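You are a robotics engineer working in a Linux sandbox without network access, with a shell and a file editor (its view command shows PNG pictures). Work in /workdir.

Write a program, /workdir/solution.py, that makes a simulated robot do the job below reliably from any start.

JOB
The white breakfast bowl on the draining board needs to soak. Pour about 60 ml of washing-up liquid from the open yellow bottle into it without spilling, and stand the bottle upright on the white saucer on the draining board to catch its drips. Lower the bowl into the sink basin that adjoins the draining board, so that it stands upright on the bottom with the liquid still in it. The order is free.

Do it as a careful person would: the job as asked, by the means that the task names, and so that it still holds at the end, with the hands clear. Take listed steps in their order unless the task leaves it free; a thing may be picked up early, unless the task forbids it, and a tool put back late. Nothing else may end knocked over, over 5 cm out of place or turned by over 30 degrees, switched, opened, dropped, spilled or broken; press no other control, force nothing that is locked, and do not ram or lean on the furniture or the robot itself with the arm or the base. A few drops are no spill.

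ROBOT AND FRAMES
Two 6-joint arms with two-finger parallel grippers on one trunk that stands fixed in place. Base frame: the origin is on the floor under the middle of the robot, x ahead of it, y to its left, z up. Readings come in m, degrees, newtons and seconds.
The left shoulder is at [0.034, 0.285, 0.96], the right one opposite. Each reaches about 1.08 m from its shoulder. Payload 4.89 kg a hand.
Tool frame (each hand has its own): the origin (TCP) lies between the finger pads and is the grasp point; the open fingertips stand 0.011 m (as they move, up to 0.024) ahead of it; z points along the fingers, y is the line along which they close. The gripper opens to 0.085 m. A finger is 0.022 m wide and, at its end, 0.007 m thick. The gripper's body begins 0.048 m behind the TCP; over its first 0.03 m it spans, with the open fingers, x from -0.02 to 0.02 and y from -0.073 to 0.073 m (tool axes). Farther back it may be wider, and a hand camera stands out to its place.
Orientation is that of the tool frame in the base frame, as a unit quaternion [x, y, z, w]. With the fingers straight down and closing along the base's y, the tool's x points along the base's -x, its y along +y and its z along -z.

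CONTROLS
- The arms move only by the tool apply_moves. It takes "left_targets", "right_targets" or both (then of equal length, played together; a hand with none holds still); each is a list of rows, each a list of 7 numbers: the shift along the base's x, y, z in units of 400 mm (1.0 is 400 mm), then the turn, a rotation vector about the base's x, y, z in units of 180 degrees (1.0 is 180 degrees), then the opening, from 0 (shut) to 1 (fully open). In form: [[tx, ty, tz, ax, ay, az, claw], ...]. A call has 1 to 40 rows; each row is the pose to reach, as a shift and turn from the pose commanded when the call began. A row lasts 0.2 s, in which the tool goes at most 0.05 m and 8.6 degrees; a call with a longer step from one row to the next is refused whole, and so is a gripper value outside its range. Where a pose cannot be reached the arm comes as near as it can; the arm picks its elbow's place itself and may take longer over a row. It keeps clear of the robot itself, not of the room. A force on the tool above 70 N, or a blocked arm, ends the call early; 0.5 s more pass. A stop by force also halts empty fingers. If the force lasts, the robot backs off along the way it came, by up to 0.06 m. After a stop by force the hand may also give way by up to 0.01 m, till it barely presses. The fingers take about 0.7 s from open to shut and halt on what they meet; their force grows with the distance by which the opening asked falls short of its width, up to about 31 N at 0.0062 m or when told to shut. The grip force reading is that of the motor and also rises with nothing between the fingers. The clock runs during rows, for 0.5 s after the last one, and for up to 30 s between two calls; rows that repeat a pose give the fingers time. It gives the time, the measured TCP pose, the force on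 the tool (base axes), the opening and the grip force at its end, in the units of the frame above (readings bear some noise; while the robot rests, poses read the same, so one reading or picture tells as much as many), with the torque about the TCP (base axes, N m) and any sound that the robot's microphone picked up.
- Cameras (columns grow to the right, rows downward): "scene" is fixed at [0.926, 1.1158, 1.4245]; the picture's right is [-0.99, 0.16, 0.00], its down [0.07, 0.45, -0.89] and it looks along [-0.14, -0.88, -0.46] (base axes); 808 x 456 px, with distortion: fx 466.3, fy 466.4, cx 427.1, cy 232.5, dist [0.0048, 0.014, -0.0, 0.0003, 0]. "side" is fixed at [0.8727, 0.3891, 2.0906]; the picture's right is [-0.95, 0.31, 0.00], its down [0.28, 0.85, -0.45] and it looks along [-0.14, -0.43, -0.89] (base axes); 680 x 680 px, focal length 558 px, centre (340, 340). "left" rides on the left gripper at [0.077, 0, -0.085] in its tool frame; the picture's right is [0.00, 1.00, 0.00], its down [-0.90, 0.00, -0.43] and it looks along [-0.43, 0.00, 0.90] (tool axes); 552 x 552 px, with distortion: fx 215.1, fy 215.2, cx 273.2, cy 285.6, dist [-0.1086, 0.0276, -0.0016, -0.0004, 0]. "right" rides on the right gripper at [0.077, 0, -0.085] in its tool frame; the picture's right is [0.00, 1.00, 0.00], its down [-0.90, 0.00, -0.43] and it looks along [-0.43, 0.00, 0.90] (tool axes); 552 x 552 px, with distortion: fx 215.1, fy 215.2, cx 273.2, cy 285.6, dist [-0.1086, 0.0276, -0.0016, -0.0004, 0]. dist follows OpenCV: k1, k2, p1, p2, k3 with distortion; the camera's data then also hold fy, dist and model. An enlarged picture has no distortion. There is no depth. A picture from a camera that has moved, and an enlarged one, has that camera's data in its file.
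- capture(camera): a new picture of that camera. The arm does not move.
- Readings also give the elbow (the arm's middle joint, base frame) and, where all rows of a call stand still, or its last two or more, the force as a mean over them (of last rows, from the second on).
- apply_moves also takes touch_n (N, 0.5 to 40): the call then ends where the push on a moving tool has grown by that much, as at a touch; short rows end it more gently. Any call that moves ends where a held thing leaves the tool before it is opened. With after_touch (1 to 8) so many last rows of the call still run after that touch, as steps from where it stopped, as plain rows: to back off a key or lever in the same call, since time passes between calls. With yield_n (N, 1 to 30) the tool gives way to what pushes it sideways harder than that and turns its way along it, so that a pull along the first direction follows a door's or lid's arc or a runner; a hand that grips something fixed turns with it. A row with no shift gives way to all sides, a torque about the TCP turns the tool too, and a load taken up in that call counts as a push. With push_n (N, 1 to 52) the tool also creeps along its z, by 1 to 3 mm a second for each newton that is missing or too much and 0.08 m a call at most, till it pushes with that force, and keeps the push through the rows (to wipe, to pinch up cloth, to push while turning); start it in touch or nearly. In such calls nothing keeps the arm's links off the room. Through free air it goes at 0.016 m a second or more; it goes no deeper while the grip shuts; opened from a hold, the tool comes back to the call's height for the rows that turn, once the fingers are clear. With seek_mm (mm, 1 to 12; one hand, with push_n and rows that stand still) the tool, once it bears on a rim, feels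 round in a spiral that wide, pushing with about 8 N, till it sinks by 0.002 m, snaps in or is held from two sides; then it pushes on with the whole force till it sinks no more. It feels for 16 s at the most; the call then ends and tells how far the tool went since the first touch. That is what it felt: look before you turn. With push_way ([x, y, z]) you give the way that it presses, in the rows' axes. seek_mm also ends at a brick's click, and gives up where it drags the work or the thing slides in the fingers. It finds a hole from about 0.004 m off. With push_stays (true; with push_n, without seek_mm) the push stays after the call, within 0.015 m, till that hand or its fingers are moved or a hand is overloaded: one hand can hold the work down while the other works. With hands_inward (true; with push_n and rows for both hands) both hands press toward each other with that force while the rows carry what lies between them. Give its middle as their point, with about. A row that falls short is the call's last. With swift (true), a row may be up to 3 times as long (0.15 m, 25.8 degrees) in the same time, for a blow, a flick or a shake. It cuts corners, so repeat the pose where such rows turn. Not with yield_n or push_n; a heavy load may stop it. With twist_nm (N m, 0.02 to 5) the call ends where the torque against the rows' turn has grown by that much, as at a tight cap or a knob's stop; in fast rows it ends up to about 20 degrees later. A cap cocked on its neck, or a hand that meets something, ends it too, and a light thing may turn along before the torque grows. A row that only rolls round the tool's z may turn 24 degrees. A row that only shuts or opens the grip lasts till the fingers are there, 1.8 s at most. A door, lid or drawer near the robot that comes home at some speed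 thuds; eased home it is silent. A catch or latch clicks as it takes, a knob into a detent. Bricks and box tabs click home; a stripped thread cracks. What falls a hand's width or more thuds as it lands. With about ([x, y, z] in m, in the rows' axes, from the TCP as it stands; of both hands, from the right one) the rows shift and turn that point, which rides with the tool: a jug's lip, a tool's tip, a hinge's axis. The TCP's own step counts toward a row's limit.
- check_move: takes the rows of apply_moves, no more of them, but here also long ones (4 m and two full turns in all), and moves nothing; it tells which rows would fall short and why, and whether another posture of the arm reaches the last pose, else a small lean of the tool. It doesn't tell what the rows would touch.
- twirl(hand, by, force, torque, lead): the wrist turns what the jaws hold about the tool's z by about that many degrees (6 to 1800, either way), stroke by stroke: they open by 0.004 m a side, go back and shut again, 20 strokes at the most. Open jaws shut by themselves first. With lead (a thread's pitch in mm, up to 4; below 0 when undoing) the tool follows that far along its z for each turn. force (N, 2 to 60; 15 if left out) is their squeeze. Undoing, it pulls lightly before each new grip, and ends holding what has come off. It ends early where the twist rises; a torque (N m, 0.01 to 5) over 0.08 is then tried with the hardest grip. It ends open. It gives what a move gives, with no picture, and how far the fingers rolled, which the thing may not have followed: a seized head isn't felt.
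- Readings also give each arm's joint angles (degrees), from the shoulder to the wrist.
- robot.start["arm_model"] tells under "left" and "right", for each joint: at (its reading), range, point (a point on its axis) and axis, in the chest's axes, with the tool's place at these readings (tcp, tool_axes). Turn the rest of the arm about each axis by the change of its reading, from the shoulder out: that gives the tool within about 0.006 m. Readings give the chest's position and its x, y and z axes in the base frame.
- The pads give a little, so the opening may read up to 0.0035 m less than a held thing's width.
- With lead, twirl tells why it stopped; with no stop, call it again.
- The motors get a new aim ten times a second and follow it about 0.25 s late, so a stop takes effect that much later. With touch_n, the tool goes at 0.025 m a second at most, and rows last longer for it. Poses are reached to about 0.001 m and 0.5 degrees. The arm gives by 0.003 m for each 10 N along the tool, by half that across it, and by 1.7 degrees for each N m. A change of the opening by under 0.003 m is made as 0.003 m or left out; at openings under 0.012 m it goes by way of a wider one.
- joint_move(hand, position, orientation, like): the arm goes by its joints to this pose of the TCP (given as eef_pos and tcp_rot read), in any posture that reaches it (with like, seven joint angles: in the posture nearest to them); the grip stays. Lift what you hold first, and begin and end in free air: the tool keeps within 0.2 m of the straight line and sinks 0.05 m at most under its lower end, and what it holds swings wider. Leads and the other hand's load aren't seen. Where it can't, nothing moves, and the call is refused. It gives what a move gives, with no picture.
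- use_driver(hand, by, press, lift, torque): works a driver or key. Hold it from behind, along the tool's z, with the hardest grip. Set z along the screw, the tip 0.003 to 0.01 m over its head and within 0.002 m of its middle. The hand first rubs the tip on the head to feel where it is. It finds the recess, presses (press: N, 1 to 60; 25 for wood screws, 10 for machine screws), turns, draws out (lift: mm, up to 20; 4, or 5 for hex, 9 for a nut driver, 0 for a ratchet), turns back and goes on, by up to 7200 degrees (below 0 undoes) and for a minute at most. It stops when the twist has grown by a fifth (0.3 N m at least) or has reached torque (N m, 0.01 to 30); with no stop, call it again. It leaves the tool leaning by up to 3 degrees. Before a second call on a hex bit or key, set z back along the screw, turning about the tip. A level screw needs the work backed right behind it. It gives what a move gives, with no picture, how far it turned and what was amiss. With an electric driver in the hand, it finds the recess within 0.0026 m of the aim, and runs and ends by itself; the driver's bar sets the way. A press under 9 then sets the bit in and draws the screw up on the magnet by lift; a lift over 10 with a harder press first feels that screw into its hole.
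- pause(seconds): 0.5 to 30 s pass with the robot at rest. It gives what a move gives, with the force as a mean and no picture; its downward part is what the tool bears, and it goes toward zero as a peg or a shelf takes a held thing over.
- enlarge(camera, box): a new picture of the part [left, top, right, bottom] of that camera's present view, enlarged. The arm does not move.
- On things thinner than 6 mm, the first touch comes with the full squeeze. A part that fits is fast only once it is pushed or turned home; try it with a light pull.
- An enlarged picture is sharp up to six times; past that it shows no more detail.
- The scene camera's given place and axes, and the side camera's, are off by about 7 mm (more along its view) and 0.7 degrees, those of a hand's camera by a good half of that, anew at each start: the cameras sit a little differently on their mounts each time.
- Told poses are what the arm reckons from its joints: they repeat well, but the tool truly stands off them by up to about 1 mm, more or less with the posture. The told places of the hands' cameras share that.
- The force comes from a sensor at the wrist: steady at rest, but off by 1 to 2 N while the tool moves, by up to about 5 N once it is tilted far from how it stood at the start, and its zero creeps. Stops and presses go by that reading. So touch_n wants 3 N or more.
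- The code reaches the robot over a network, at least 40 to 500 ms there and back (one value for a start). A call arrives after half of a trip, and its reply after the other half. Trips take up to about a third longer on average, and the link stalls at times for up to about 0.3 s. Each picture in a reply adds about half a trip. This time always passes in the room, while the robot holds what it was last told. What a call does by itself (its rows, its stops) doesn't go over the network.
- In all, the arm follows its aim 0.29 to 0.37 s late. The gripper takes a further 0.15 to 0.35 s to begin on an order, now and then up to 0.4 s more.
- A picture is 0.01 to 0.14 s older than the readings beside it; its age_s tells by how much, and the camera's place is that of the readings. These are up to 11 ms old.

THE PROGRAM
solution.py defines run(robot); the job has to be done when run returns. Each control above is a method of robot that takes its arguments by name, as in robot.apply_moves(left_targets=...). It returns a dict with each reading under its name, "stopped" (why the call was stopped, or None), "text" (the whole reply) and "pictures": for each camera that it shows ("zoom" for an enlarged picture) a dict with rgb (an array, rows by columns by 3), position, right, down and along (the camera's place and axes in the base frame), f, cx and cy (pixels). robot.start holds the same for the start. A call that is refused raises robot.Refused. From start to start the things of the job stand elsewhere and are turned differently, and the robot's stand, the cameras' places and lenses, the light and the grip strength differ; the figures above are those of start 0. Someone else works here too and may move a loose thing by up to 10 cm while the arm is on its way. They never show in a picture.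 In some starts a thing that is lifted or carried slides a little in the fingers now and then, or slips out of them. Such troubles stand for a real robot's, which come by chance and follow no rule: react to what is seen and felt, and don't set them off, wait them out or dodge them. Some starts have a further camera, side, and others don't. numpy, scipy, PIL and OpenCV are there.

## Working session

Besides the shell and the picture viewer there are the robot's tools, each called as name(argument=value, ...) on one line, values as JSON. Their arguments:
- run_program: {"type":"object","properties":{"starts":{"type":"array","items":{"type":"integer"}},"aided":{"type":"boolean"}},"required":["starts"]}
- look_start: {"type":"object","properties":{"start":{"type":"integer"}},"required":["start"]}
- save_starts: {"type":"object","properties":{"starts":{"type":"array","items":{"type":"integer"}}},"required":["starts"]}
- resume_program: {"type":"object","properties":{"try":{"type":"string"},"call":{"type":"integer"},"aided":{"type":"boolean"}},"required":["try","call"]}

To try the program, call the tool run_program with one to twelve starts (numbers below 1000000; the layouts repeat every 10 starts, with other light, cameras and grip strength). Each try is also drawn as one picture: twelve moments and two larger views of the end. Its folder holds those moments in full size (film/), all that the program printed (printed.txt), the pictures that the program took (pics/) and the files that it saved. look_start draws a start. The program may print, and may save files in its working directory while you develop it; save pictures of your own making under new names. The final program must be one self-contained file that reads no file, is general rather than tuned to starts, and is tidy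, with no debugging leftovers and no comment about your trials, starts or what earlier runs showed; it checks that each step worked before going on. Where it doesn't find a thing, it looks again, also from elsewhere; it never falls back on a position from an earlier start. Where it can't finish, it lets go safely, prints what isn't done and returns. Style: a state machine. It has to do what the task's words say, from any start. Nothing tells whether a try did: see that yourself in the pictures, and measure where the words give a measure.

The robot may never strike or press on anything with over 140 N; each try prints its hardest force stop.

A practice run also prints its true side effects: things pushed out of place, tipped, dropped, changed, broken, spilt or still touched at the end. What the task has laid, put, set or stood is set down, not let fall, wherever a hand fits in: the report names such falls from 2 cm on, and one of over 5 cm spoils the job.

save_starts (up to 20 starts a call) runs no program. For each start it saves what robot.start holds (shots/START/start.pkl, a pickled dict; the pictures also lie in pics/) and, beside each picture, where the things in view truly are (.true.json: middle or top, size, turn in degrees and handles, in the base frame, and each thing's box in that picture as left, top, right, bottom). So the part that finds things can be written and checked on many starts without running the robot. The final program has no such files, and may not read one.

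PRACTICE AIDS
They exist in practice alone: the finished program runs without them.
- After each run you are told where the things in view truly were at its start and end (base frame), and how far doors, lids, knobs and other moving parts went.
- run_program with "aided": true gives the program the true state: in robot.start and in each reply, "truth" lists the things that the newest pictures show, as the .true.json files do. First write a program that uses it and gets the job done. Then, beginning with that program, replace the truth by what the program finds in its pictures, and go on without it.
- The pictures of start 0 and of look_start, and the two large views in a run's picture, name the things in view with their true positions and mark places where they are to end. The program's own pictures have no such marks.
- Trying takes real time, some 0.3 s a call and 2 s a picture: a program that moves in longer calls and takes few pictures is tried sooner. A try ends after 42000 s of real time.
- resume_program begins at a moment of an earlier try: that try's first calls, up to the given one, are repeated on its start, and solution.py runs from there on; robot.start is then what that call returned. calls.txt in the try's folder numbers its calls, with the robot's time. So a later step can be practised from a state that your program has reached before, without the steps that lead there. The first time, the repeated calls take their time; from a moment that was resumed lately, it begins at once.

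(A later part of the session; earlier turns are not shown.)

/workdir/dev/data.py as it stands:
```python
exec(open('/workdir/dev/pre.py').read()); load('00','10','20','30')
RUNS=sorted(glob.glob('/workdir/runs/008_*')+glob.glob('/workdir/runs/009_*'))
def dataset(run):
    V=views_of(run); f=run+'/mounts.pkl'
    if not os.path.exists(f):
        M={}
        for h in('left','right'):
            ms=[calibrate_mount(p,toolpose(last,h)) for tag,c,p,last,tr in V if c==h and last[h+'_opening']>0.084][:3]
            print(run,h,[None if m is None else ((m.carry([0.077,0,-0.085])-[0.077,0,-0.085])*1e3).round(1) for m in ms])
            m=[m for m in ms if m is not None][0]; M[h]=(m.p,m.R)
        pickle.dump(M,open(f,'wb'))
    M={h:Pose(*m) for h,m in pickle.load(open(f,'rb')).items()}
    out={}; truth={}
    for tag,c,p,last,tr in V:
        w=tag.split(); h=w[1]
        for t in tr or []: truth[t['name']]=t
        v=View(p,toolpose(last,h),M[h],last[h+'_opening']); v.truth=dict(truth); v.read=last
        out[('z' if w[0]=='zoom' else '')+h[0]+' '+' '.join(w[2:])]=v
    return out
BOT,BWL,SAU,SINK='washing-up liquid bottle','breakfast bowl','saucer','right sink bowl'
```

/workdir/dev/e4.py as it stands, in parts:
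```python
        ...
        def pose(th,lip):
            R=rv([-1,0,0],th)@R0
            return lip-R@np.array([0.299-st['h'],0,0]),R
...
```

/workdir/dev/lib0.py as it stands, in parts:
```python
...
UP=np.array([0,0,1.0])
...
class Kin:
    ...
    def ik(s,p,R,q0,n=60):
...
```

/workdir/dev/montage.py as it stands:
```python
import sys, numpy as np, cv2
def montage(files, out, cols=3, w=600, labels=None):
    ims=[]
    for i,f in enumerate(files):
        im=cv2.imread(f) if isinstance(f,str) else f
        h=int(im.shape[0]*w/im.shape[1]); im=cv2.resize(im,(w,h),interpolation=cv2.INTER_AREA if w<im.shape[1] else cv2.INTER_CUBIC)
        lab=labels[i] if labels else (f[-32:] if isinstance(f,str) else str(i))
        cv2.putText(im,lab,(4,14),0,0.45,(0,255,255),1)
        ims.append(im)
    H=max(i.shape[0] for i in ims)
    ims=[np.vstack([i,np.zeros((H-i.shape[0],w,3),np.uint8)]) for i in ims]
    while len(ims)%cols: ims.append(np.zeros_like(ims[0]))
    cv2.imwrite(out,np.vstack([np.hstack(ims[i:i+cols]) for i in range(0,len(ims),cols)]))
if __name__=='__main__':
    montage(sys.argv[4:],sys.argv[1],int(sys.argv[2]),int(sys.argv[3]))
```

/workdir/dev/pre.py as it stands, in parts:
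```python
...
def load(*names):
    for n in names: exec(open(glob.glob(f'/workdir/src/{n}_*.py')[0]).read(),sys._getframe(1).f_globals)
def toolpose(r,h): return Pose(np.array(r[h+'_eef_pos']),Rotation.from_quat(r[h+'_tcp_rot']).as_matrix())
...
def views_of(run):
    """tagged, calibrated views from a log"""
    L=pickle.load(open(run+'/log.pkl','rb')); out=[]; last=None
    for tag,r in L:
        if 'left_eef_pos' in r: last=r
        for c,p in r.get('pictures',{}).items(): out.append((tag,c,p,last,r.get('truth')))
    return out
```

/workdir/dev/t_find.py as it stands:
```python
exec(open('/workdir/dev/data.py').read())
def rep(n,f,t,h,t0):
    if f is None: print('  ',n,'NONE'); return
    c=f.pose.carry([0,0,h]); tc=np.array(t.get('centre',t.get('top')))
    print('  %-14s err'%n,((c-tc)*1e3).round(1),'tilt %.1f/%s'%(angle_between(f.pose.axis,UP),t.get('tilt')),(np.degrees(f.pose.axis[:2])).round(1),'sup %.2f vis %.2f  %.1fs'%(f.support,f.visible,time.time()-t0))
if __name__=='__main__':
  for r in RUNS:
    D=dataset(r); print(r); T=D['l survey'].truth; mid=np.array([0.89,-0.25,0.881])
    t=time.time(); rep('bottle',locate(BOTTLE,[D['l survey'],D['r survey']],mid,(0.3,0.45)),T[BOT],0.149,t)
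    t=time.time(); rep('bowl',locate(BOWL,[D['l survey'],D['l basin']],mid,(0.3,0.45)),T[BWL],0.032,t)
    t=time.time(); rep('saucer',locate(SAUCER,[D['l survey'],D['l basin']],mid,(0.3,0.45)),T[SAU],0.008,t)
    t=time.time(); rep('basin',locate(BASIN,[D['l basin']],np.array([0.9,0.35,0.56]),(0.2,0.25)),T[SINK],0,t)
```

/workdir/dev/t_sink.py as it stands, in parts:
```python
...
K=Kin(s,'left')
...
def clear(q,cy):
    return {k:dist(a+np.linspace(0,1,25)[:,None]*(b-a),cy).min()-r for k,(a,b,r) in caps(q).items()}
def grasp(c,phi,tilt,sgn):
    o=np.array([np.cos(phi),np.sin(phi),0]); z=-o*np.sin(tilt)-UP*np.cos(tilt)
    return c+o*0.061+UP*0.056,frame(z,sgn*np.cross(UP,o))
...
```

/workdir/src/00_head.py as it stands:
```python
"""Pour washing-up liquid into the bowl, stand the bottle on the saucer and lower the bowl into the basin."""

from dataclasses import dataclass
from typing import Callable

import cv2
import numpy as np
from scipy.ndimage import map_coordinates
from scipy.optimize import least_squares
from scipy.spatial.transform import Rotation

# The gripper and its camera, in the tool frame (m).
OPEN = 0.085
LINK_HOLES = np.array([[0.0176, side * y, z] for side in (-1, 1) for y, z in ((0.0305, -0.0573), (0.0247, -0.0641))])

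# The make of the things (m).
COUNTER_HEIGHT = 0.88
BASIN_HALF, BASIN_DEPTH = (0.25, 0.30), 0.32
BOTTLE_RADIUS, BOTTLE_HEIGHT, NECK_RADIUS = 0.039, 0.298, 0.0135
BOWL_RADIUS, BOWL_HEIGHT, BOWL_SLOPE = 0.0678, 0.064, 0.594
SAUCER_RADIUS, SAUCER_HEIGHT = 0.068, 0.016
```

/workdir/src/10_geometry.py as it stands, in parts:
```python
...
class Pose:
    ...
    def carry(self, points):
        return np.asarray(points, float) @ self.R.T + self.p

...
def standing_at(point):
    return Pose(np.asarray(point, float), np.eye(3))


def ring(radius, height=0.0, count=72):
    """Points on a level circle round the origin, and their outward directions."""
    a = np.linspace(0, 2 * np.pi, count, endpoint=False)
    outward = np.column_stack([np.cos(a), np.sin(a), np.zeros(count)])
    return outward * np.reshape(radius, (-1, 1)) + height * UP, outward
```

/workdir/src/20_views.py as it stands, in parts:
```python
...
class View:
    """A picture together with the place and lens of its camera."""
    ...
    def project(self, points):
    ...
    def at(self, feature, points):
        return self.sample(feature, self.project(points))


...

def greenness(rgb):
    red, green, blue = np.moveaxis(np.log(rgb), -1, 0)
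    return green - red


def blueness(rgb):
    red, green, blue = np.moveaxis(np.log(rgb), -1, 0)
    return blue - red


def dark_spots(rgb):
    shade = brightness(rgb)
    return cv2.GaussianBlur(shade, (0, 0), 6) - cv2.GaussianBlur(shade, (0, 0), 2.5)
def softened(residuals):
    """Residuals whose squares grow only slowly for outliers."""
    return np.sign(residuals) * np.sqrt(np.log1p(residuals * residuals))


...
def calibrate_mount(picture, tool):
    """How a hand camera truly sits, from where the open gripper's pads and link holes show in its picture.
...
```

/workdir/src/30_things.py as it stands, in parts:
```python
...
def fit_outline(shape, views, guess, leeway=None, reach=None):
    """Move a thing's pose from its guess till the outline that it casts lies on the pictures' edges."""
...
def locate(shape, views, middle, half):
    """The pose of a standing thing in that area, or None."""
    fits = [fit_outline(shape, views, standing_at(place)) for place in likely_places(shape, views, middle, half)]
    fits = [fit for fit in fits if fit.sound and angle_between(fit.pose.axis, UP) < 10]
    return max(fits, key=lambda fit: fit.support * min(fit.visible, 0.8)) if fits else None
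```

```bash
cd /workdir
cat dev/e3.py dev/e4.py; cat runs/004_start0/printed.txt | cut -c1-200; cat runs/005_start0/printed.txt | cut -c1-160 | head -70; ls runs/004_start0/pics; python3 dev/montage.py view/a.png 4 480 $(ls runs/004_start0/pics/*.png | tail -n 8)
```

```text
def run(robot):
    b=Bot(robot); b.pause(0.5); b=Bot2(b)
    try:
        bw=np.array([0.697,-0.044,0.913]); 
        RL=rv([1,0,0],-35)@frame([0,0,-1],[0,-1,0]); pL=bw+[0,0.08,0.22]-RL@np.array([0.077,0,-0.085])
        b.move('left',pL,RL); b.cap('left')
        R0=frame([1,0,0],UP)
        lipT=np.array([0.159,0,0])
        def pose(th,lip):
            R=rv([-1,0,0],th)@R0
            return lip-R@lipT,R
        tgt=bw+[0,-0.015,0]
        for th in np.arange(89,97,1.0):
            r=b.path('right',[pose(th,np.array([tgt[0],tgt[1],0.995]))]*2)
            r=b.pause(1)
            print(th,r['time_s'],r['right_mean force'],r['right_ft_torque'],[l for l in r['text'].split('\n') if not l.startswith(('left','right','chest','time'))])
            t=time.time(); b.cap('left'); print(time.time()-t)
        print(b.truth)
    finally:
        b.dump()
def Bot2(b):
    for h in ('left','right'): b.cmd[h]=b.meas(h)
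    b.claw={'left':1,'right':0}
    return b
def run(robot):
    b=Bot(robot); b.pause(0.5); b=Bot2(b)
    try:
        bw=np.array([0.697,-0.044,0.913]); sc=np.array([0.983,-0.074,0.891])
        R0=frame([1,0,0],UP); RS=frame([0.94,0.34,0],UP)
        st=dict(h=0.14)
        def pose(th,lip):
            R=rv([-1,0,0],th)@R0
            return lip-R@np.array([0.299-st['h'],0,0]),R
        tgt=np.array([0.697,-0.055,0.995])
        def tiltpath(a,z):
            out=[]
            for th in np.linspace(a,z,22):
                l=tgt.copy(); s=np.sin(np.radians(min(th,88)))
                l[1]=tgt[1]-0.16*(1-s); l[2]=0.995+0.285*np.cos(np.radians(min(th,88)))**1.0-0.01*s
                out.append(pose(th,l+[0,0,0.01*s-0.285*np.cos(np.radians(88))*s]))
            return out
        def watch(off,top):
            p,R=lookpose(bw+off,bw,top,12); b.move('left',p,R,w=8)
        def zoom(tag):
            t=time.time()
            r=b.got(robot.enlarge(camera='left',box=boxof(campic(b,'left'),circle(bw+0.032*UP,0.075))),'zoom '+tag); print(tag,'zoom took',time.time()-t, r['pictures']['zoom']['rgb'].shape,r['pictures']['zoom']['f'])
        def weigh(n):
            b.move('right',sc+[0,0,st['h']+0.09],RS,v=0.03); b.move('right',sc+[0,0,st['h']+0.012],v=0.02)
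            r=b.move('right',sc+[0,0,st['h']-0.01],v=0.003,touch_n=3)
            z=b.meas('right')[0][2]; print('touch',z,r['stopped'],r['right_ft_force'])
            base=np.array([sc[0],sc[1],z]); W=[]
            b.move('right',base+0.001*UP); b.move('right',claw=1)
            for i in range(n):
                b.move('right',base); b.move('right',claw=0); b.move('right',base+0.004*UP)
                b.pause(0.5); f0=b.pause(1)['right_mean force'][2]
                b.move('right',claw=1); f1=b.pause(1)['right_mean force'][2]; W.append(f1-f0)
            print('weights',np.round(W,2),np.mean(W),b.thing('bottle'))
            b.move('right',sc+[0,0,0.14]); b.move('right',claw=0); st['h']=0.14
            b.move('right',sc+[0,0,0.24],v=0.02)
        def up():
            P=tiltpath(88,0); b.move('right',*P[0],w=4); b.path('right',P[1:])
        def down():
            P=tiltpath(0,88); b.move('right',*P[0],v=0.03); b.path('right',P[1:])
        def views(tag):
            watch([-0.02,0.08,0.2],[0,-1,0]); zoom(tag+' a')
            watch([0.08,0.05,0.19],[-0.5,-1,0]); zoom(tag+' b')
            watch([-0.10,0.02,0.19],[0.3,-1,0]); zoom(tag+' c')
            watch([-0.02,0.12,0.24],[0,-1,0])
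        def flow(angles,n=8):
            for th in angles:
                r=b.path('right',[pose(th,tgt)]); out=[]
                for i in range(n):
                    r=b.pause(0.5); out.append(r['right_mean force'][2])
                print('flow',th,r['right_joint angles'][-1],r['right_tcp_rot'],r['time_s'],np.round(np.array(out)-out[0],2),b.thing('bottle')['tilt'])
        watch([-0.02,0.14,0.26],[0,-1,0]); up(); weigh(6); views('L0')
        b.got(robot.enlarge(camera='scene',box=[390,150,480,240]),'zoom scene')
        down(); flow([91,91.5,92,92.4,92.8]); up(); weigh(6); views('L1')
        down(); flow([92,92.6,93,93.4]); up(); weigh(6); views('L2')
        down(); flow([93,93.6,94.4]); up(); weigh(6); views('L3')
        down(); flow([94.4,95.2,96.2]); up(); weigh(6); views('L4')
    finally:
        b.dump()
def Bot2(b):
    for h in ('left','right'): b.cmd[h]=b.meas(h)
    b.claw={'left':1,'right':0}
    return b
89.0 99.1 [2.31, 1.98, -7.57] [0.08, -0.42, -0.26] []
1.8193204402923584
90.0 102.8 [2.19, 1.53, -8.91] [0.09, -0.63, -0.18] []
2.197563886642456
91.0 106.3 [2.13, 2.38, -8.06] [0.08, -0.44, -0.33] []
2.4450111389160156
92.0 109.8 [2.46, 2.28, -8.62] [0.1, -0.52, -0.29] []
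2.0543525218963623
93.0 113.4 [1.93, 2.68, -8.19] [-0.02, -0.5, -0.35] []
37.76909613609314
94.0 117.0 [1.9, 2.59, -7.44] [-0.06, -0.5, -0.33] []
31.058268070220947
95.0 120.5 [2.39, 2.33, -7.57] [-0.08, -0.61, -0.32] []
34.804152965545654
96.0 124.0 [2.36, 2.55, -6.44] [-0.1, -0.51, -0.35] []
31.29368829727173
[{'name': 'washing-up liquid bottle', 'centre': [0.697, -0.208, 1.011], 'size': [0.078, 0.078, 0.298], 'yaw': -2.0, 'tilt': 95, 'foot_top_z': [0.952, 1.07]}, {'name': 'breakfast bowl', 'centre': [0.69
STOP move stopped in row 6 (right hand): the force on the tool changed by as much as was asked; the commanded pose now lies on the row's line, as far along as t
touch 1.0323 stopped in row 6 (right hand): the force on the tool changed by as much as was asked; the commanded pose now lies on the row's line, as far along a
weights [ 4.66  5.92 -2.22  5.07  6.33  6.11] 4.3116666666666665 {'name': 'washing-up liquid bottle', 'centre': [0.988, -0.073, 1.037], 'size': [0.078, 0.078, 0
L0 a zoom took 1.4388132095336914 (552, 552, 3) 644.2
L0 b zoom took 1.3933289051055908 (552, 552, 3) 656.4
L0 c zoom took 1.2720041275024414 (552, 552, 3) 647.5
flow 91 -91.1 [0.496, 0.506, 0.494, 0.504] 215.1 [0.   0.08 0.12 0.07 0.07 0.11 0.12 0.16] 91
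flow 91.5 -91.4 [0.495, 0.507, 0.492, 0.505] 226.5 [ 0.    0.01 -0.01 -0.04 -0.05  0.01 -0.01 -0.02] 91
flow 92 -91.9 [0.492, 0.508, 0.492, 0.508] 237.8 [ 0.   -0.01  0.    0.02 -0.01 -0.05 -0.05 -0.01] 92
flow 92.4 -92.4 [0.49, 0.511, 0.489, 0.51] 249.3 [0.   0.01 0.01 0.01 0.   0.05 0.01 0.01] 92
flow 92.8 -92.7 [0.489, 0.514, 0.486, 0.51] 260.7 [ 0.   -0.02 -0.02 -0.03 -0.03  0.    0.03  0.03] 93
STOP move stopped in row 5 (right hand): the force on the tool changed by as much as was asked; the commanded pose now lies on the row's line, as far along as t
touch 1.037 stopped in row 5 (right hand): the force on the tool changed by as much as was asked; the commanded pose now lies on the row's line, as far along as
weights [5.29 6.01 5.41 5.72 5.19 5.11] 5.454999999999999 {'name': 'washing-up liquid bottle', 'centre': [0.99, -0.072, 1.037], 'size': [0.078, 0.078, 0.298], '
L1 a zoom took 1.7365496158599854 (552, 552, 3) 648.1
L1 b zoom took 1.6613519191741943 (552, 552, 3) 655.7
L1 c zoom took 1.50907564163208 (552, 552, 3) 643.9
flow 92 -91.7 [0.492, 0.51, 0.492, 0.506] 380.4 [0.   0.15 0.24 0.33 0.39 0.44 0.49 0.57] 92
flow 92.6 -92.3 [0.489, 0.51, 0.492, 0.509] 391.8 [ 0.   -0.01  0.04  0.08  0.1   0.11  0.13  0.19] 92
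flow 93 -92.6 [0.488, 0.512, 0.489, 0.51] 403.2 [0.   0.02 0.07 0.1  0.14 0.13 0.14 0.22] 93
flow 93.4 -93.0 [0.487, 0.515, 0.487, 0.511] 414.6 [0.   0.04 0.09 0.1  0.1  0.1  0.13 0.14] 93
STOP move stopped in row 3 (right hand): the force on the tool changed by as much as was asked; the commanded pose now lies on the row's line, as far along as t
touch 1.044 stopped in row 3 (right hand): the force on the tool changed by as much as was asked; the commanded pose now lies on the row's line, as far along as
weights [ 4.61  4.25  4.52  3.48  4.6  -2.89] 3.095 {'name': 'washing-up liquid bottle', 'centre': [0.99, -0.071, 1.037], 'size': [0.078, 0.078, 0.298], 'yaw': 
L2 a zoom took 1.5869178771972656 (552, 552, 3) 648.4
L2 b zoom took 1.6503877639770508 (552, 552, 3) 655.7
L2 c zoom took 1.6784987449645996 (552, 552, 3) 643.9
flow 93 -93.5 [0.487, 0.514, 0.482, 0.516] 531.8 [ 0.    0.   -0.03 -0.06 -0.05 -0.1  -0.12 -0.09] 94
flow 93.6 -93.5 [0.487, 0.514, 0.482, 0.516] 543.1 [ 0.    0.   -0.03 -0.02 -0.04 -0.03 -0.02 -0.04] 94
flow 94.4 -94.6 [0.48, 0.517, 0.479, 0.522] 554.5 [0.   0.02 0.05 0.05 0.04 0.07 0.06 0.03] 95
STOP move stopped in row 4 (right hand): the force on the tool changed by as much as was asked; the commanded pose now lies on the row's line, as far along as t
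touch 1.0399 stopped in row 4 (right hand): the force on the tool changed by as much as was asked; the commanded pose now lies on the row's line, as far along a
weights [3.83 2.67 4.23 4.45 4.53 4.32] 4.005 {'name': 'washing-up liquid bottle', 'centre': [0.991, -0.072, 1.037], 'size': [0.078, 0.078, 0.298], 'yaw': 35.0,
L3 a zoom took 1.583275318145752 (552, 552, 3) 643.9
L3 b zoom took 1.6427299976348877 (552, 552, 3) 655.7
L3 c zoom took 1.4845776557922363 (552, 552, 3) 648.1
flow 94.4 -94.3 [0.483, 0.519, 0.479, 0.518] 672.1 [ 0.    0.02  0.04  0.02 -0.01 -0.03 -0.06 -0.07] 94
flow 95.2 -95.2 [0.478, 0.523, 0.474, 0.523] 683.5 [ 0.    0.06  0.05 -0.01  0.   -0.01  0.   -0.04] 95
flow 96.2 -96.2 [0.474, 0.526, 0.47, 0.526] 694.9 [0.   0.01 0.04 0.02 0.01 0.01 0.05 0.03] 96
STOP move stopped in row 7 (right hand): the force on the tool changed by as much as was asked; the commanded pose now lies on the row's line, as far along as t
touch 1.0316 stopped in row 7 (right hand): the force on the tool changed by as much as was asked; the commanded pose now lies on the row's line, as far along a
weights [4.57 4.04 3.34 4.36 3.67 3.58] 3.926666666666667 {'name': 'washing-up liquid bottle', 'centre': [0.992, -0.071, 1.038], 'size': [0.078, 0.078, 0.298], 
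L4 a zoom took 1.6964170932769775 (552, 552, 3) 644.2
L4 b zoom took 1.6334288120269775 (552, 552, 3) 655.7
L4 c zoom took 2.3643996715545654 (552, 552, 3) 643.9
072_left.json
072_left.png
076_left.json
076_left.png
080_left.json
080_left.png
084_left.json
084_left.png
087_left.json
087_left.png
091_left.json
091_left.png
094_left.json
094_left.png
098_left.json
098_left.png
101_left.json
101_left.png
```

View /workdir/view/a.png

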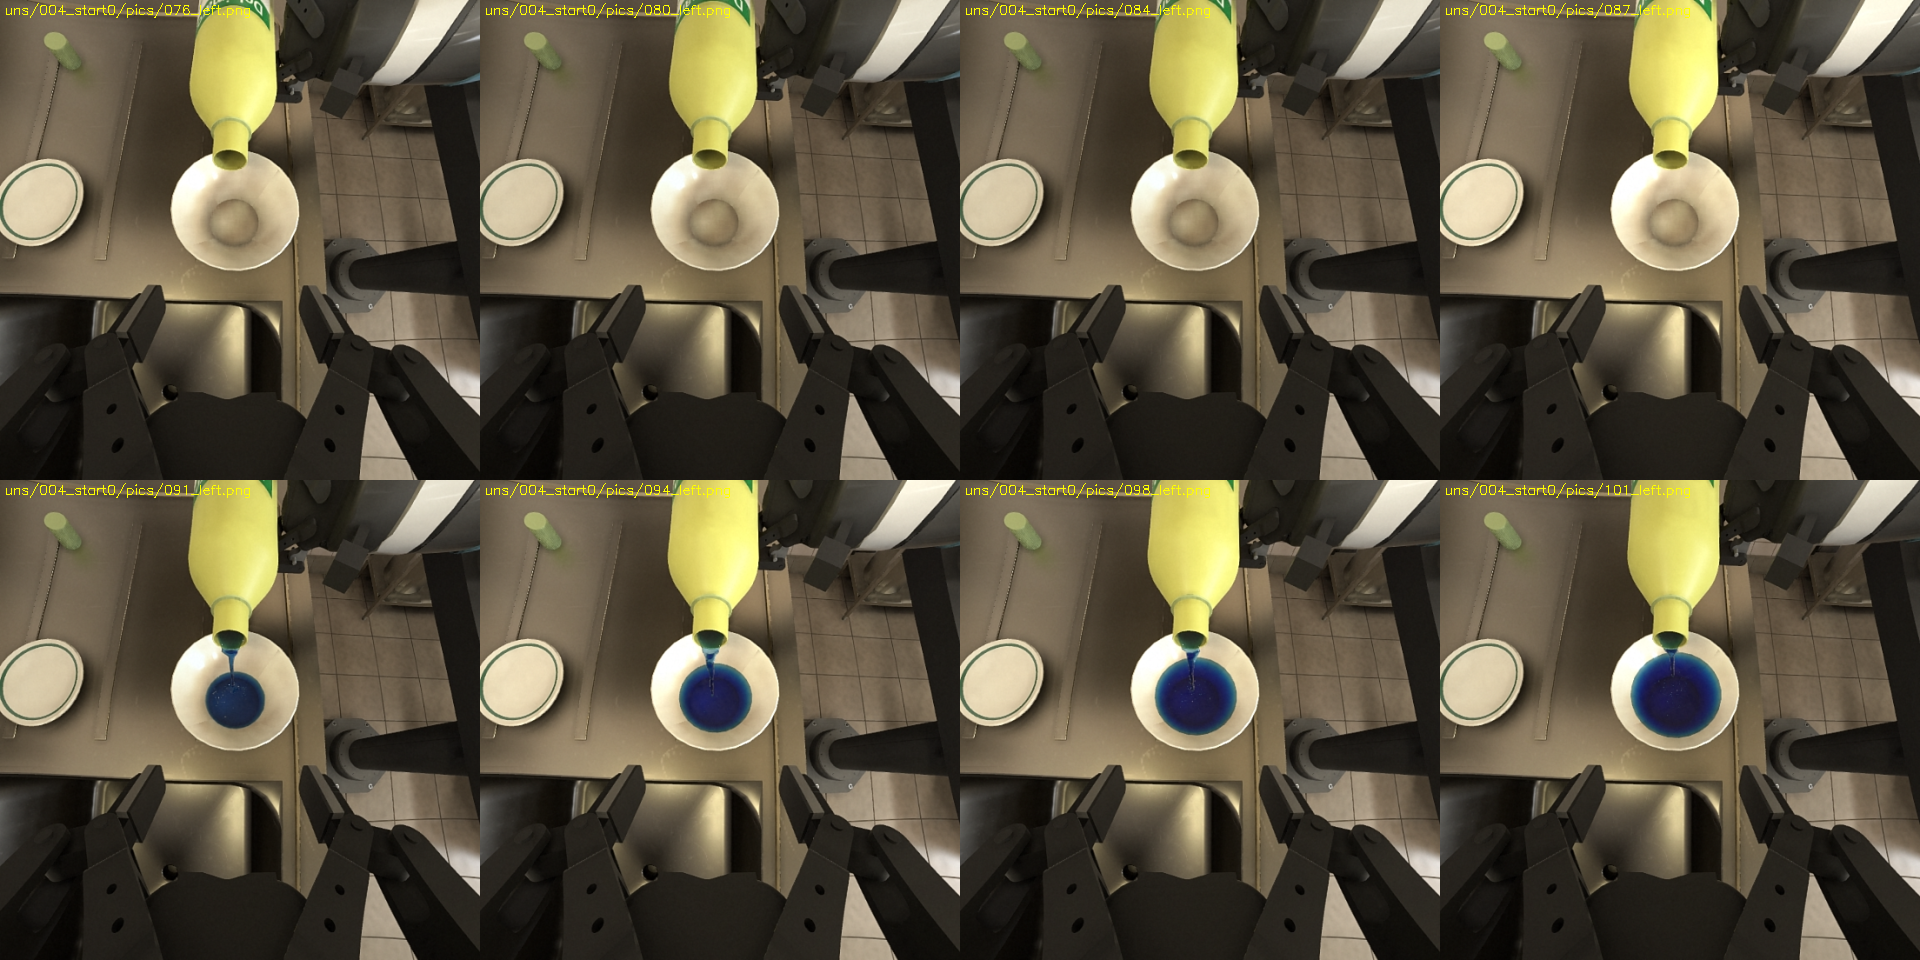

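```bash
cd /workdir && cat > dev/t_liq.py <<'EOF'
exec(open('/workdir/dev/data.py').read())
s=pickle.load(open('shots/0/start.pkl','rb'))
V4=views_of('runs/004_start0'); V5=views_of('runs/005_start0')
M=calibrate_mount(V4[1][2],toolpose(V4[1][3],'left'))
W4=[View(p,toolpose(last,'left'),M) for tag,c,p,last,tr in V4]
W5={tag[5:]:View(p,toolpose(last,'left'),M) for tag,c,p,last,tr in V5 if 'scene' not in tag}
g=standing_at([0.697,-0.044,0.881])
if __name__=='__main__':
    ims=[]
    for name,v in [('004_%d'%i,W4[i]) for i in(5,6,8)]+[(k,W5[k]) for k in('L0 a','L1 a','L2 a')]:
        f=fit_outline(BOWL,[v],g); c=f.pose.carry([0,0,0.0083+0.0145]); print(name,f.pose.p,f.pose.axis,f.support)
        X,Y=np.meshgrid(np.arange(0.07,-0.07,-0.00035),np.arange(0.07,-0.07,-0.00035),indexing='ij')
        px=v.project(c+np.stack([X,Y,0*X],-1)).astype(np.float32)
        ims.append(cv2.remap(v.rgb,px[...,0],px[...,1],cv2.INTER_CUBIC).clip(0,255).astype(np.uint8)[...,::-1].copy())
        rr=np.arange(0.024,0.058,0.001); px=v.project(c+rr[:,None]*[1,0,0]).astype(np.float32)
        row=cv2.remap(v.rgb,px[None,:,0],px[None,:,1],cv2.INTER_LINEAR)[0]
        print('  R',row[:,0].round().astype(int)); print('  B',row[:,2].round().astype(int))
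    montage(ims,'view/a.png',3,400)
EOF
python3 dev/t_liq.py
```

```text
004_5 [ 0.6978 -0.0446  0.8808] [-0.0374  0.0037  0.9993] 0.9305555555555556
  R [ 43  42  24  26  28  29  29  29  30  33  40  50  70 109 151 165 171 176 181 188 194 200 203 207 210 211 213 217 219 220 220 220 220 222]
  B [ 88  87  70  70  70  68  66  66  68  73  77  78  84 101 122 122 122 124 128 133 139 143 146 150 153 154 157 161 163 165 166 169 172 174]
004_6 [ 0.6979 -0.0445  0.8808] [-0.0378  0.0025  0.9993] 0.9305555555555556
  R [ 27  28  29  29  29  27  26  26  27  27  27  27  27  28  31  35  39  44  53  65  85 135 208 228 232 234 234 235 237 239 240 242 244 245]
  B [ 83  82  81  80  77  74  72  71  71  74  77  81  85  89  93  98 100 101 101 101 100 122 168 171 169 170 172 175 177 180 183 186 189 192]
004_8 [ 0.6979 -0.0447  0.8807] [-0.0384  0.0057  0.9992] 0.9444444444444444
  R [ 30  29  28  29  28  28  28  27  28  29  29  28  26  27  25  24  22  22  22  22  22  24  26  28  30  32  37  46  58  70  83 117 180 231]
  B [ 68  66  64  65  63  61  60  58  57  57  59  62  65  68  70  73  75  79  84  88  93 101 107 112 116 119 121 125 126 124 119 127 162 193]
L0 a [ 0.698  -0.0443  0.8804] [-0.0379 -0.0001  0.9993] 1.0
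  R [104 100  98  95  94  90  83  89  90  92  95  95  98 100 100 103 110 113 123 130 137 140 140 143 144 144 144 145 142 146 149 150 154 157]
  B [ 70  66  66  65  63  62  56  62  62  65  66  67  67  69  70  73  77  80  84  89  94  96  97  98 101 100 101 100  98 101 105 107 113 116]
L1 a [ 0.6979 -0.0444  0.8803] [-0.0378 -0.0007  0.9993] 1.0
  R [ 26  25  25  24  24  25  21  34  49  76  98 101 103 103 105 109 114 119 128 133 141 147 148 150 153 153 151 150 149 152 154 157 161 164]
  B [ 60  58  57  54  52  52  48  57  58  61  69  70  72  72  74  76  80  84  88  91  97 101 102 104 107 106 105 104 102 106 108 114 118 121]
L2 a [ 0.698  -0.0442  0.8804] [-0.0381 -0.0011  0.9993] 1.0
  R [ 15  13  14  14  13  15  12  13  14  12  14  14  18  18  20  20  21  24  28  31  35  37  43  47  50  51  57  59  60  63  64  60  92 153]
  B [ 31  28  29  28  26  28  26  24  24  22  26  26  31  32  32  35  36  40  43  47  52  53  58  61  63  62  66  66  66  66  67  65  83 116]
```

View /workdir/view/a.png

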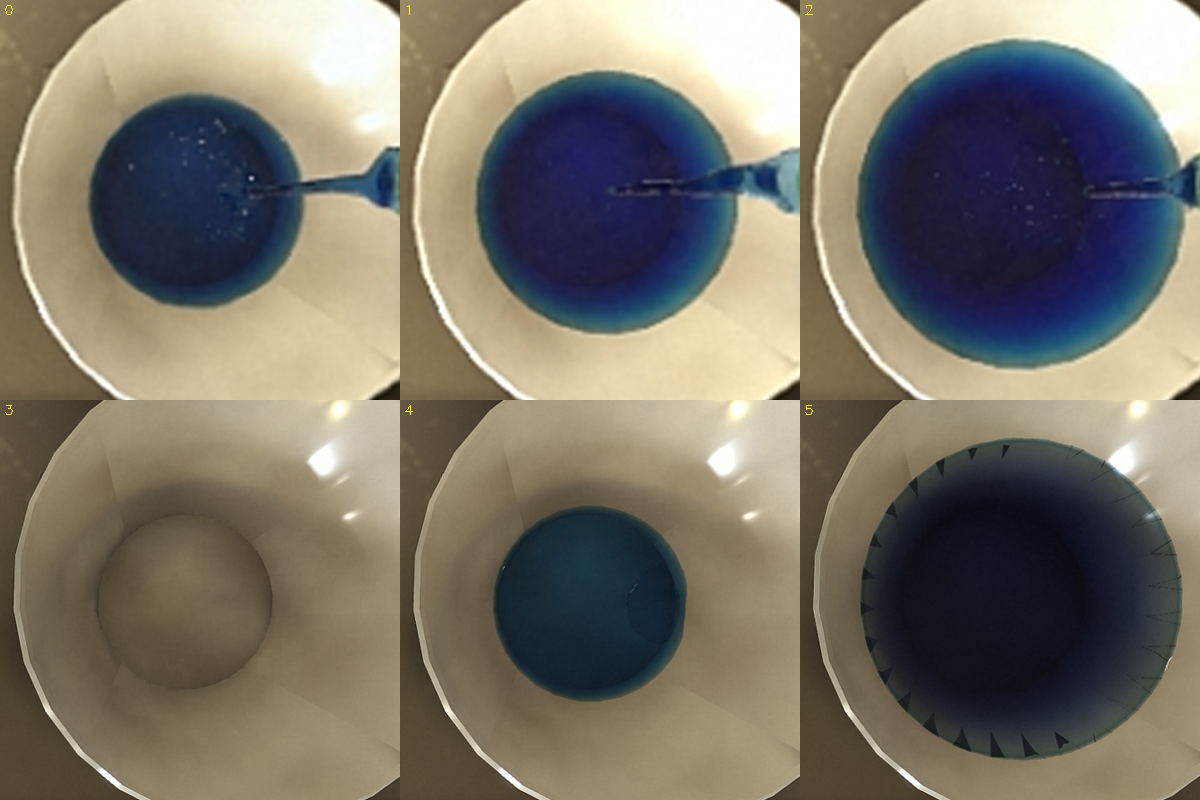

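```bash
cd /workdir && cat > src/40_liquid.py <<'EOF'
# ---------------------------------------------------------------- liquid

def bowl_volume(depth):
    """Millilitres in the bowl at that depth (m)."""
    top = FLOOR_RADIUS + BOWL_SLOPE * depth
    return 1e6 * np.pi * depth * (FLOOR_RADIUS ** 2 + FLOOR_RADIUS * top + top ** 2) / 3


def liquid_in_bowl(view, bowl):
    """Millilitres in the bowl, from the width of the blue pool between its sloping walls."""
    floor = bowl.carry(FLOOR_HEIGHT * UP)
    dry = np.median(view.at(blueness, bowl.carry(ring(BOWL_RADIUS - 0.007, BOWL_HEIGHT - 0.007)[0])))
    disc = np.concatenate([ring(FLOOR_RADIUS * np.sqrt(share), 0.0, 24)[0] for share in np.arange(0.03, 0.8, 0.06)])
    wet = np.mean(view.at(blueness, floor + disc) > dry + 0.3)
    if wet < 0.9:
        return wet * bowl_volume(FILM_DEPTH)
    spokes, radii = ring(1.0, 0.0, 48)[0], np.arange(0.02, 0.06, 0.00025)
    red = view.at(redness, floor + GAUGE_DEPTH * UP + radii[:, None, None] * spokes)
    shore = radii[3:-3][np.argmax(red[6:] + red[5:-1] - red[1:-5] - red[:-6], 0), None] * spokes[:, :2]
    circle = np.array([0.0, 0.0, np.median(np.linalg.norm(shore, axis=1))])
    for slack in (0.002, 0.0005):
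        circle = least_squares(lambda c: softened((np.linalg.norm(shore - c[:2], axis=1) - c[2]) / slack),
                               circle, x_scale=0.001, max_nfev=10).x
    over_floor = view.eye.p[2] - floor[2]
    over_gauge = over_floor - GAUGE_DEPTH
    depth = (circle[2] * over_floor - FLOOR_RADIUS * over_gauge) / (circle[2] + BOWL_SLOPE * over_gauge)
    return bowl_volume(max(depth, FILM_DEPTH))


def earliest_flow(weight):
    """The least tilt (degrees) at which the bottle could run over, were all its weight (N) liquid."""
    across, height = np.meshgrid(np.arange(-0.04, 0.04, 0.001), np.arange(0.0005, BOTTLE_HEIGHT, 0.001))
    radius = np.interp(height, SHOULDER_HEIGHTS, (BOTTLE_RADIUS - 0.001, NECK_RADIUS - 0.001))
    millilitres = 2 * np.sqrt(np.maximum(radius ** 2 - across ** 2, 0))
    for tilt in range(30, 90):
        over_lip = (height - BOTTLE_HEIGHT) + (across + NECK_RADIUS) * np.tan(np.radians(tilt))
        if millilitres[over_lip < 0].sum() < weight / 0.00981:
            return float(tilt)
    return 90.0
EOF
python3 - <<'EOF'
s=open('/workdir/src/00_head.py').read()
s=s.replace("BOWL_RADIUS, BOWL_HEIGHT, BOWL_SLOPE = 0.0678, 0.064, 0.594\n","SHOULDER_HEIGHTS = (0.231, 0.272)\nBOWL_RADIUS, BOWL_HEIGHT, BOWL_SLOPE = 0.0678, 0.064, 0.594\nFLOOR_RADIUS, FLOOR_HEIGHT = 0.032, 0.0083  # the bowl's inner floor\nFILM_DEPTH, GAUGE_DEPTH = 0.0025, 0.0145\n")
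open('/workdir/src/00_head.py','w').write(s)
s=open('/workdir/src/20_views.py').read()
s=s.replace('''def greenness(rgb):
    red, green, blue = np.moveaxis(np.log(rgb), -1, 0)
    return green - red


def blueness(rgb):
    red, green, blue = np.moveaxis(np.log(rgb), -1, 0)
    return blue - red
''','''def blueness(rgb):
    return np.log(rgb[..., 2] / rgb[..., 0])


def redness(rgb):
    return rgb[..., 0]
''')
open('/workdir/src/20_views.py','w').write(s)
EOF
sed -i "s/load('00','10','20','30')/load('00','10','20','30','40')/" dev/data.py
cat > dev/t_liq2.py <<'EOF'
exec(open('/workdir/dev/t_liq.py').read().split("if __name__")[0])
for name,v in [('004_%d'%i,W4[i]) for i in range(4,9)]+list(W5.items()):
    f=fit_outline(BOWL,[v],g); t=time.time(); print(name,round(liquid_in_bowl(v,f.pose),1),round(time.time()-t,3))
for w in(4,5,5.3,6,7,8,9,10,11): print(w,earliest_flow(w))
for r in RUNS:
    D=dataset(r); f=locate(BOWL,[D['l watch']],np.array(D['l watch'].truth[BWL]['centre'])-0.032*UP,(0.05,0.05)); print(liquid_in_bowl(D['zl bowl'],f.pose),end=' ')
EOF
python3 dev/t_liq2.py
cat > dev/t_sink2.py <<'EOF'
exec(open('dev/t_sink.py').read().split("if __name__")[0].replace('0.65','0.635').replace('1.13-','1.135-').replace('0.29-','0.30-'))
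for cy in(0.315,0.415):
  for x,dy in((0.79,-0.11),(0.79,-0.06),(0.81,-0.08),(0.83,-0.06),(0.80,0),(0.77,-0.08),(0.85,-0.08)):
    out=[]
    for phi in(15,30,45,60,75,90):
        p,R=grasp(np.array([x,cy+dy,0.56]),np.radians(phi),np.radians(26.5),1)
        q,e=K.ik(p,R,[0,50,0,60,90,90,0],60); c=clear(q,cy); out.append('%d:%.3f%s%s'%(phi,min(c.values()),min(c,key=c.get),'!' if e>1e-3 else ''))
    print(cy,x,dy,out)
EOF
python3 dev/t_sink2.py
```

```text
004_4 0.0 0.003
004_5 39.9 0.009
004_6 98.8 0.008
004_7 147.2 0.008
004_8 175.0 0.01
L0 a 0.0 0.003
L0 b 0.0 0.003
L0 c 0.0 0.004
L1 a 21.5 0.009
L1 b 22.1 0.009
L1 c 21.4 0.008
L2 a 160.4 0.009
L2 b 147.0 0.01
L2 c 158.7 0.012
L3 a 162.2 0.014
L3 b 142.0 0.012
L3 c 161.8 0.012
L4 a 171.1 0.012
L4 b 150.3 0.012
L4 c 162.8 0.012
4 89.0
5 87.0
5.3 86.0
6 85.0
7 83.0
8 81.0
9 79.0
10 74.0
11 60.0
0.0 0.0 0.0 0.0 0.0 0.0 0.0 0.0 0.0 0.0 0.315 0.79 -0.11 ['15:0.002fore', '30:0.032fore', '45:0.038fore', '60:0.026fore', '75:0.002fore', '90:-0.029fore']
0.315 0.79 -0.06 ['15:0.019fore', '30:0.036fore', '45:0.037fore', '60:0.025fore', '75:-0.001fore', '90:-0.036fore']
0.315 0.81 -0.08 ['15:-0.070fore!', '30:0.017fore', '45:0.035fore', '60:0.030fore', '75:0.010fore', '90:-0.022fore']
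0.315 0.83 -0.06 ['15:-0.124fore!', '30:-0.052fore!', '45:0.026fore', '60:0.032fore', '75:0.017fore', '90:-0.011fore']
0.315 0.8 0 ['15:0.012fore', '30:0.031fore', '45:0.010w1', '60:-0.012w1', '75:-0.024w1', '90:-0.033fore']
0.315 0.77 -0.08 ['15:0.034fore', '30:0.041fore', '45:0.036fore', '60:0.018fore', '75:-0.011fore', '90:-0.052fore']
0.315 0.85 -0.08 ['15:-0.199fore!', '30:-0.122fore!', '45:-0.004fore', '60:0.028fore', '75:0.022fore', '90:-0.001fore']
0.415 0.79 -0.11 ['15:0.025fore', '30:0.036fore', '45:0.036fore', '60:0.023fore', '75:-0.003fore', '90:-0.036fore']
0.415 0.79 -0.06 ['15:0.027fore', '30:0.035fore', '45:0.034fore', '60:0.020fore', '75:-0.006fore', '90:-0.039fore']
0.415 0.81 -0.08 ['15:-0.027fore!', '30:0.023fore', '45:0.033fore', '60:0.027fore', '75:0.005fore', '90:-0.027fore']
0.415 0.83 -0.06 ['15:-0.104fore!', '30:-0.039fore!', '45:0.023fore', '60:0.027fore', '75:0.012fore', '90:-0.017fore']
0.415 0.8 0 ['15:0.012fore', '30:0.025fore', '45:0.024w1', '60:0.003w1', '75:-0.008w1', '90:-0.035fore']
0.415 0.77 -0.08 ['15:0.039fore', '30:0.040fore', '45:0.032fore', '60:0.013fore', '75:-0.017fore', '90:-0.074w1']
0.415 0.85 -0.08 ['15:-0.178fore!', '30:-0.110fore!', '45:0.000fore', '60:0.026fore', '75:0.019fore', '90:-0.005fore']
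```

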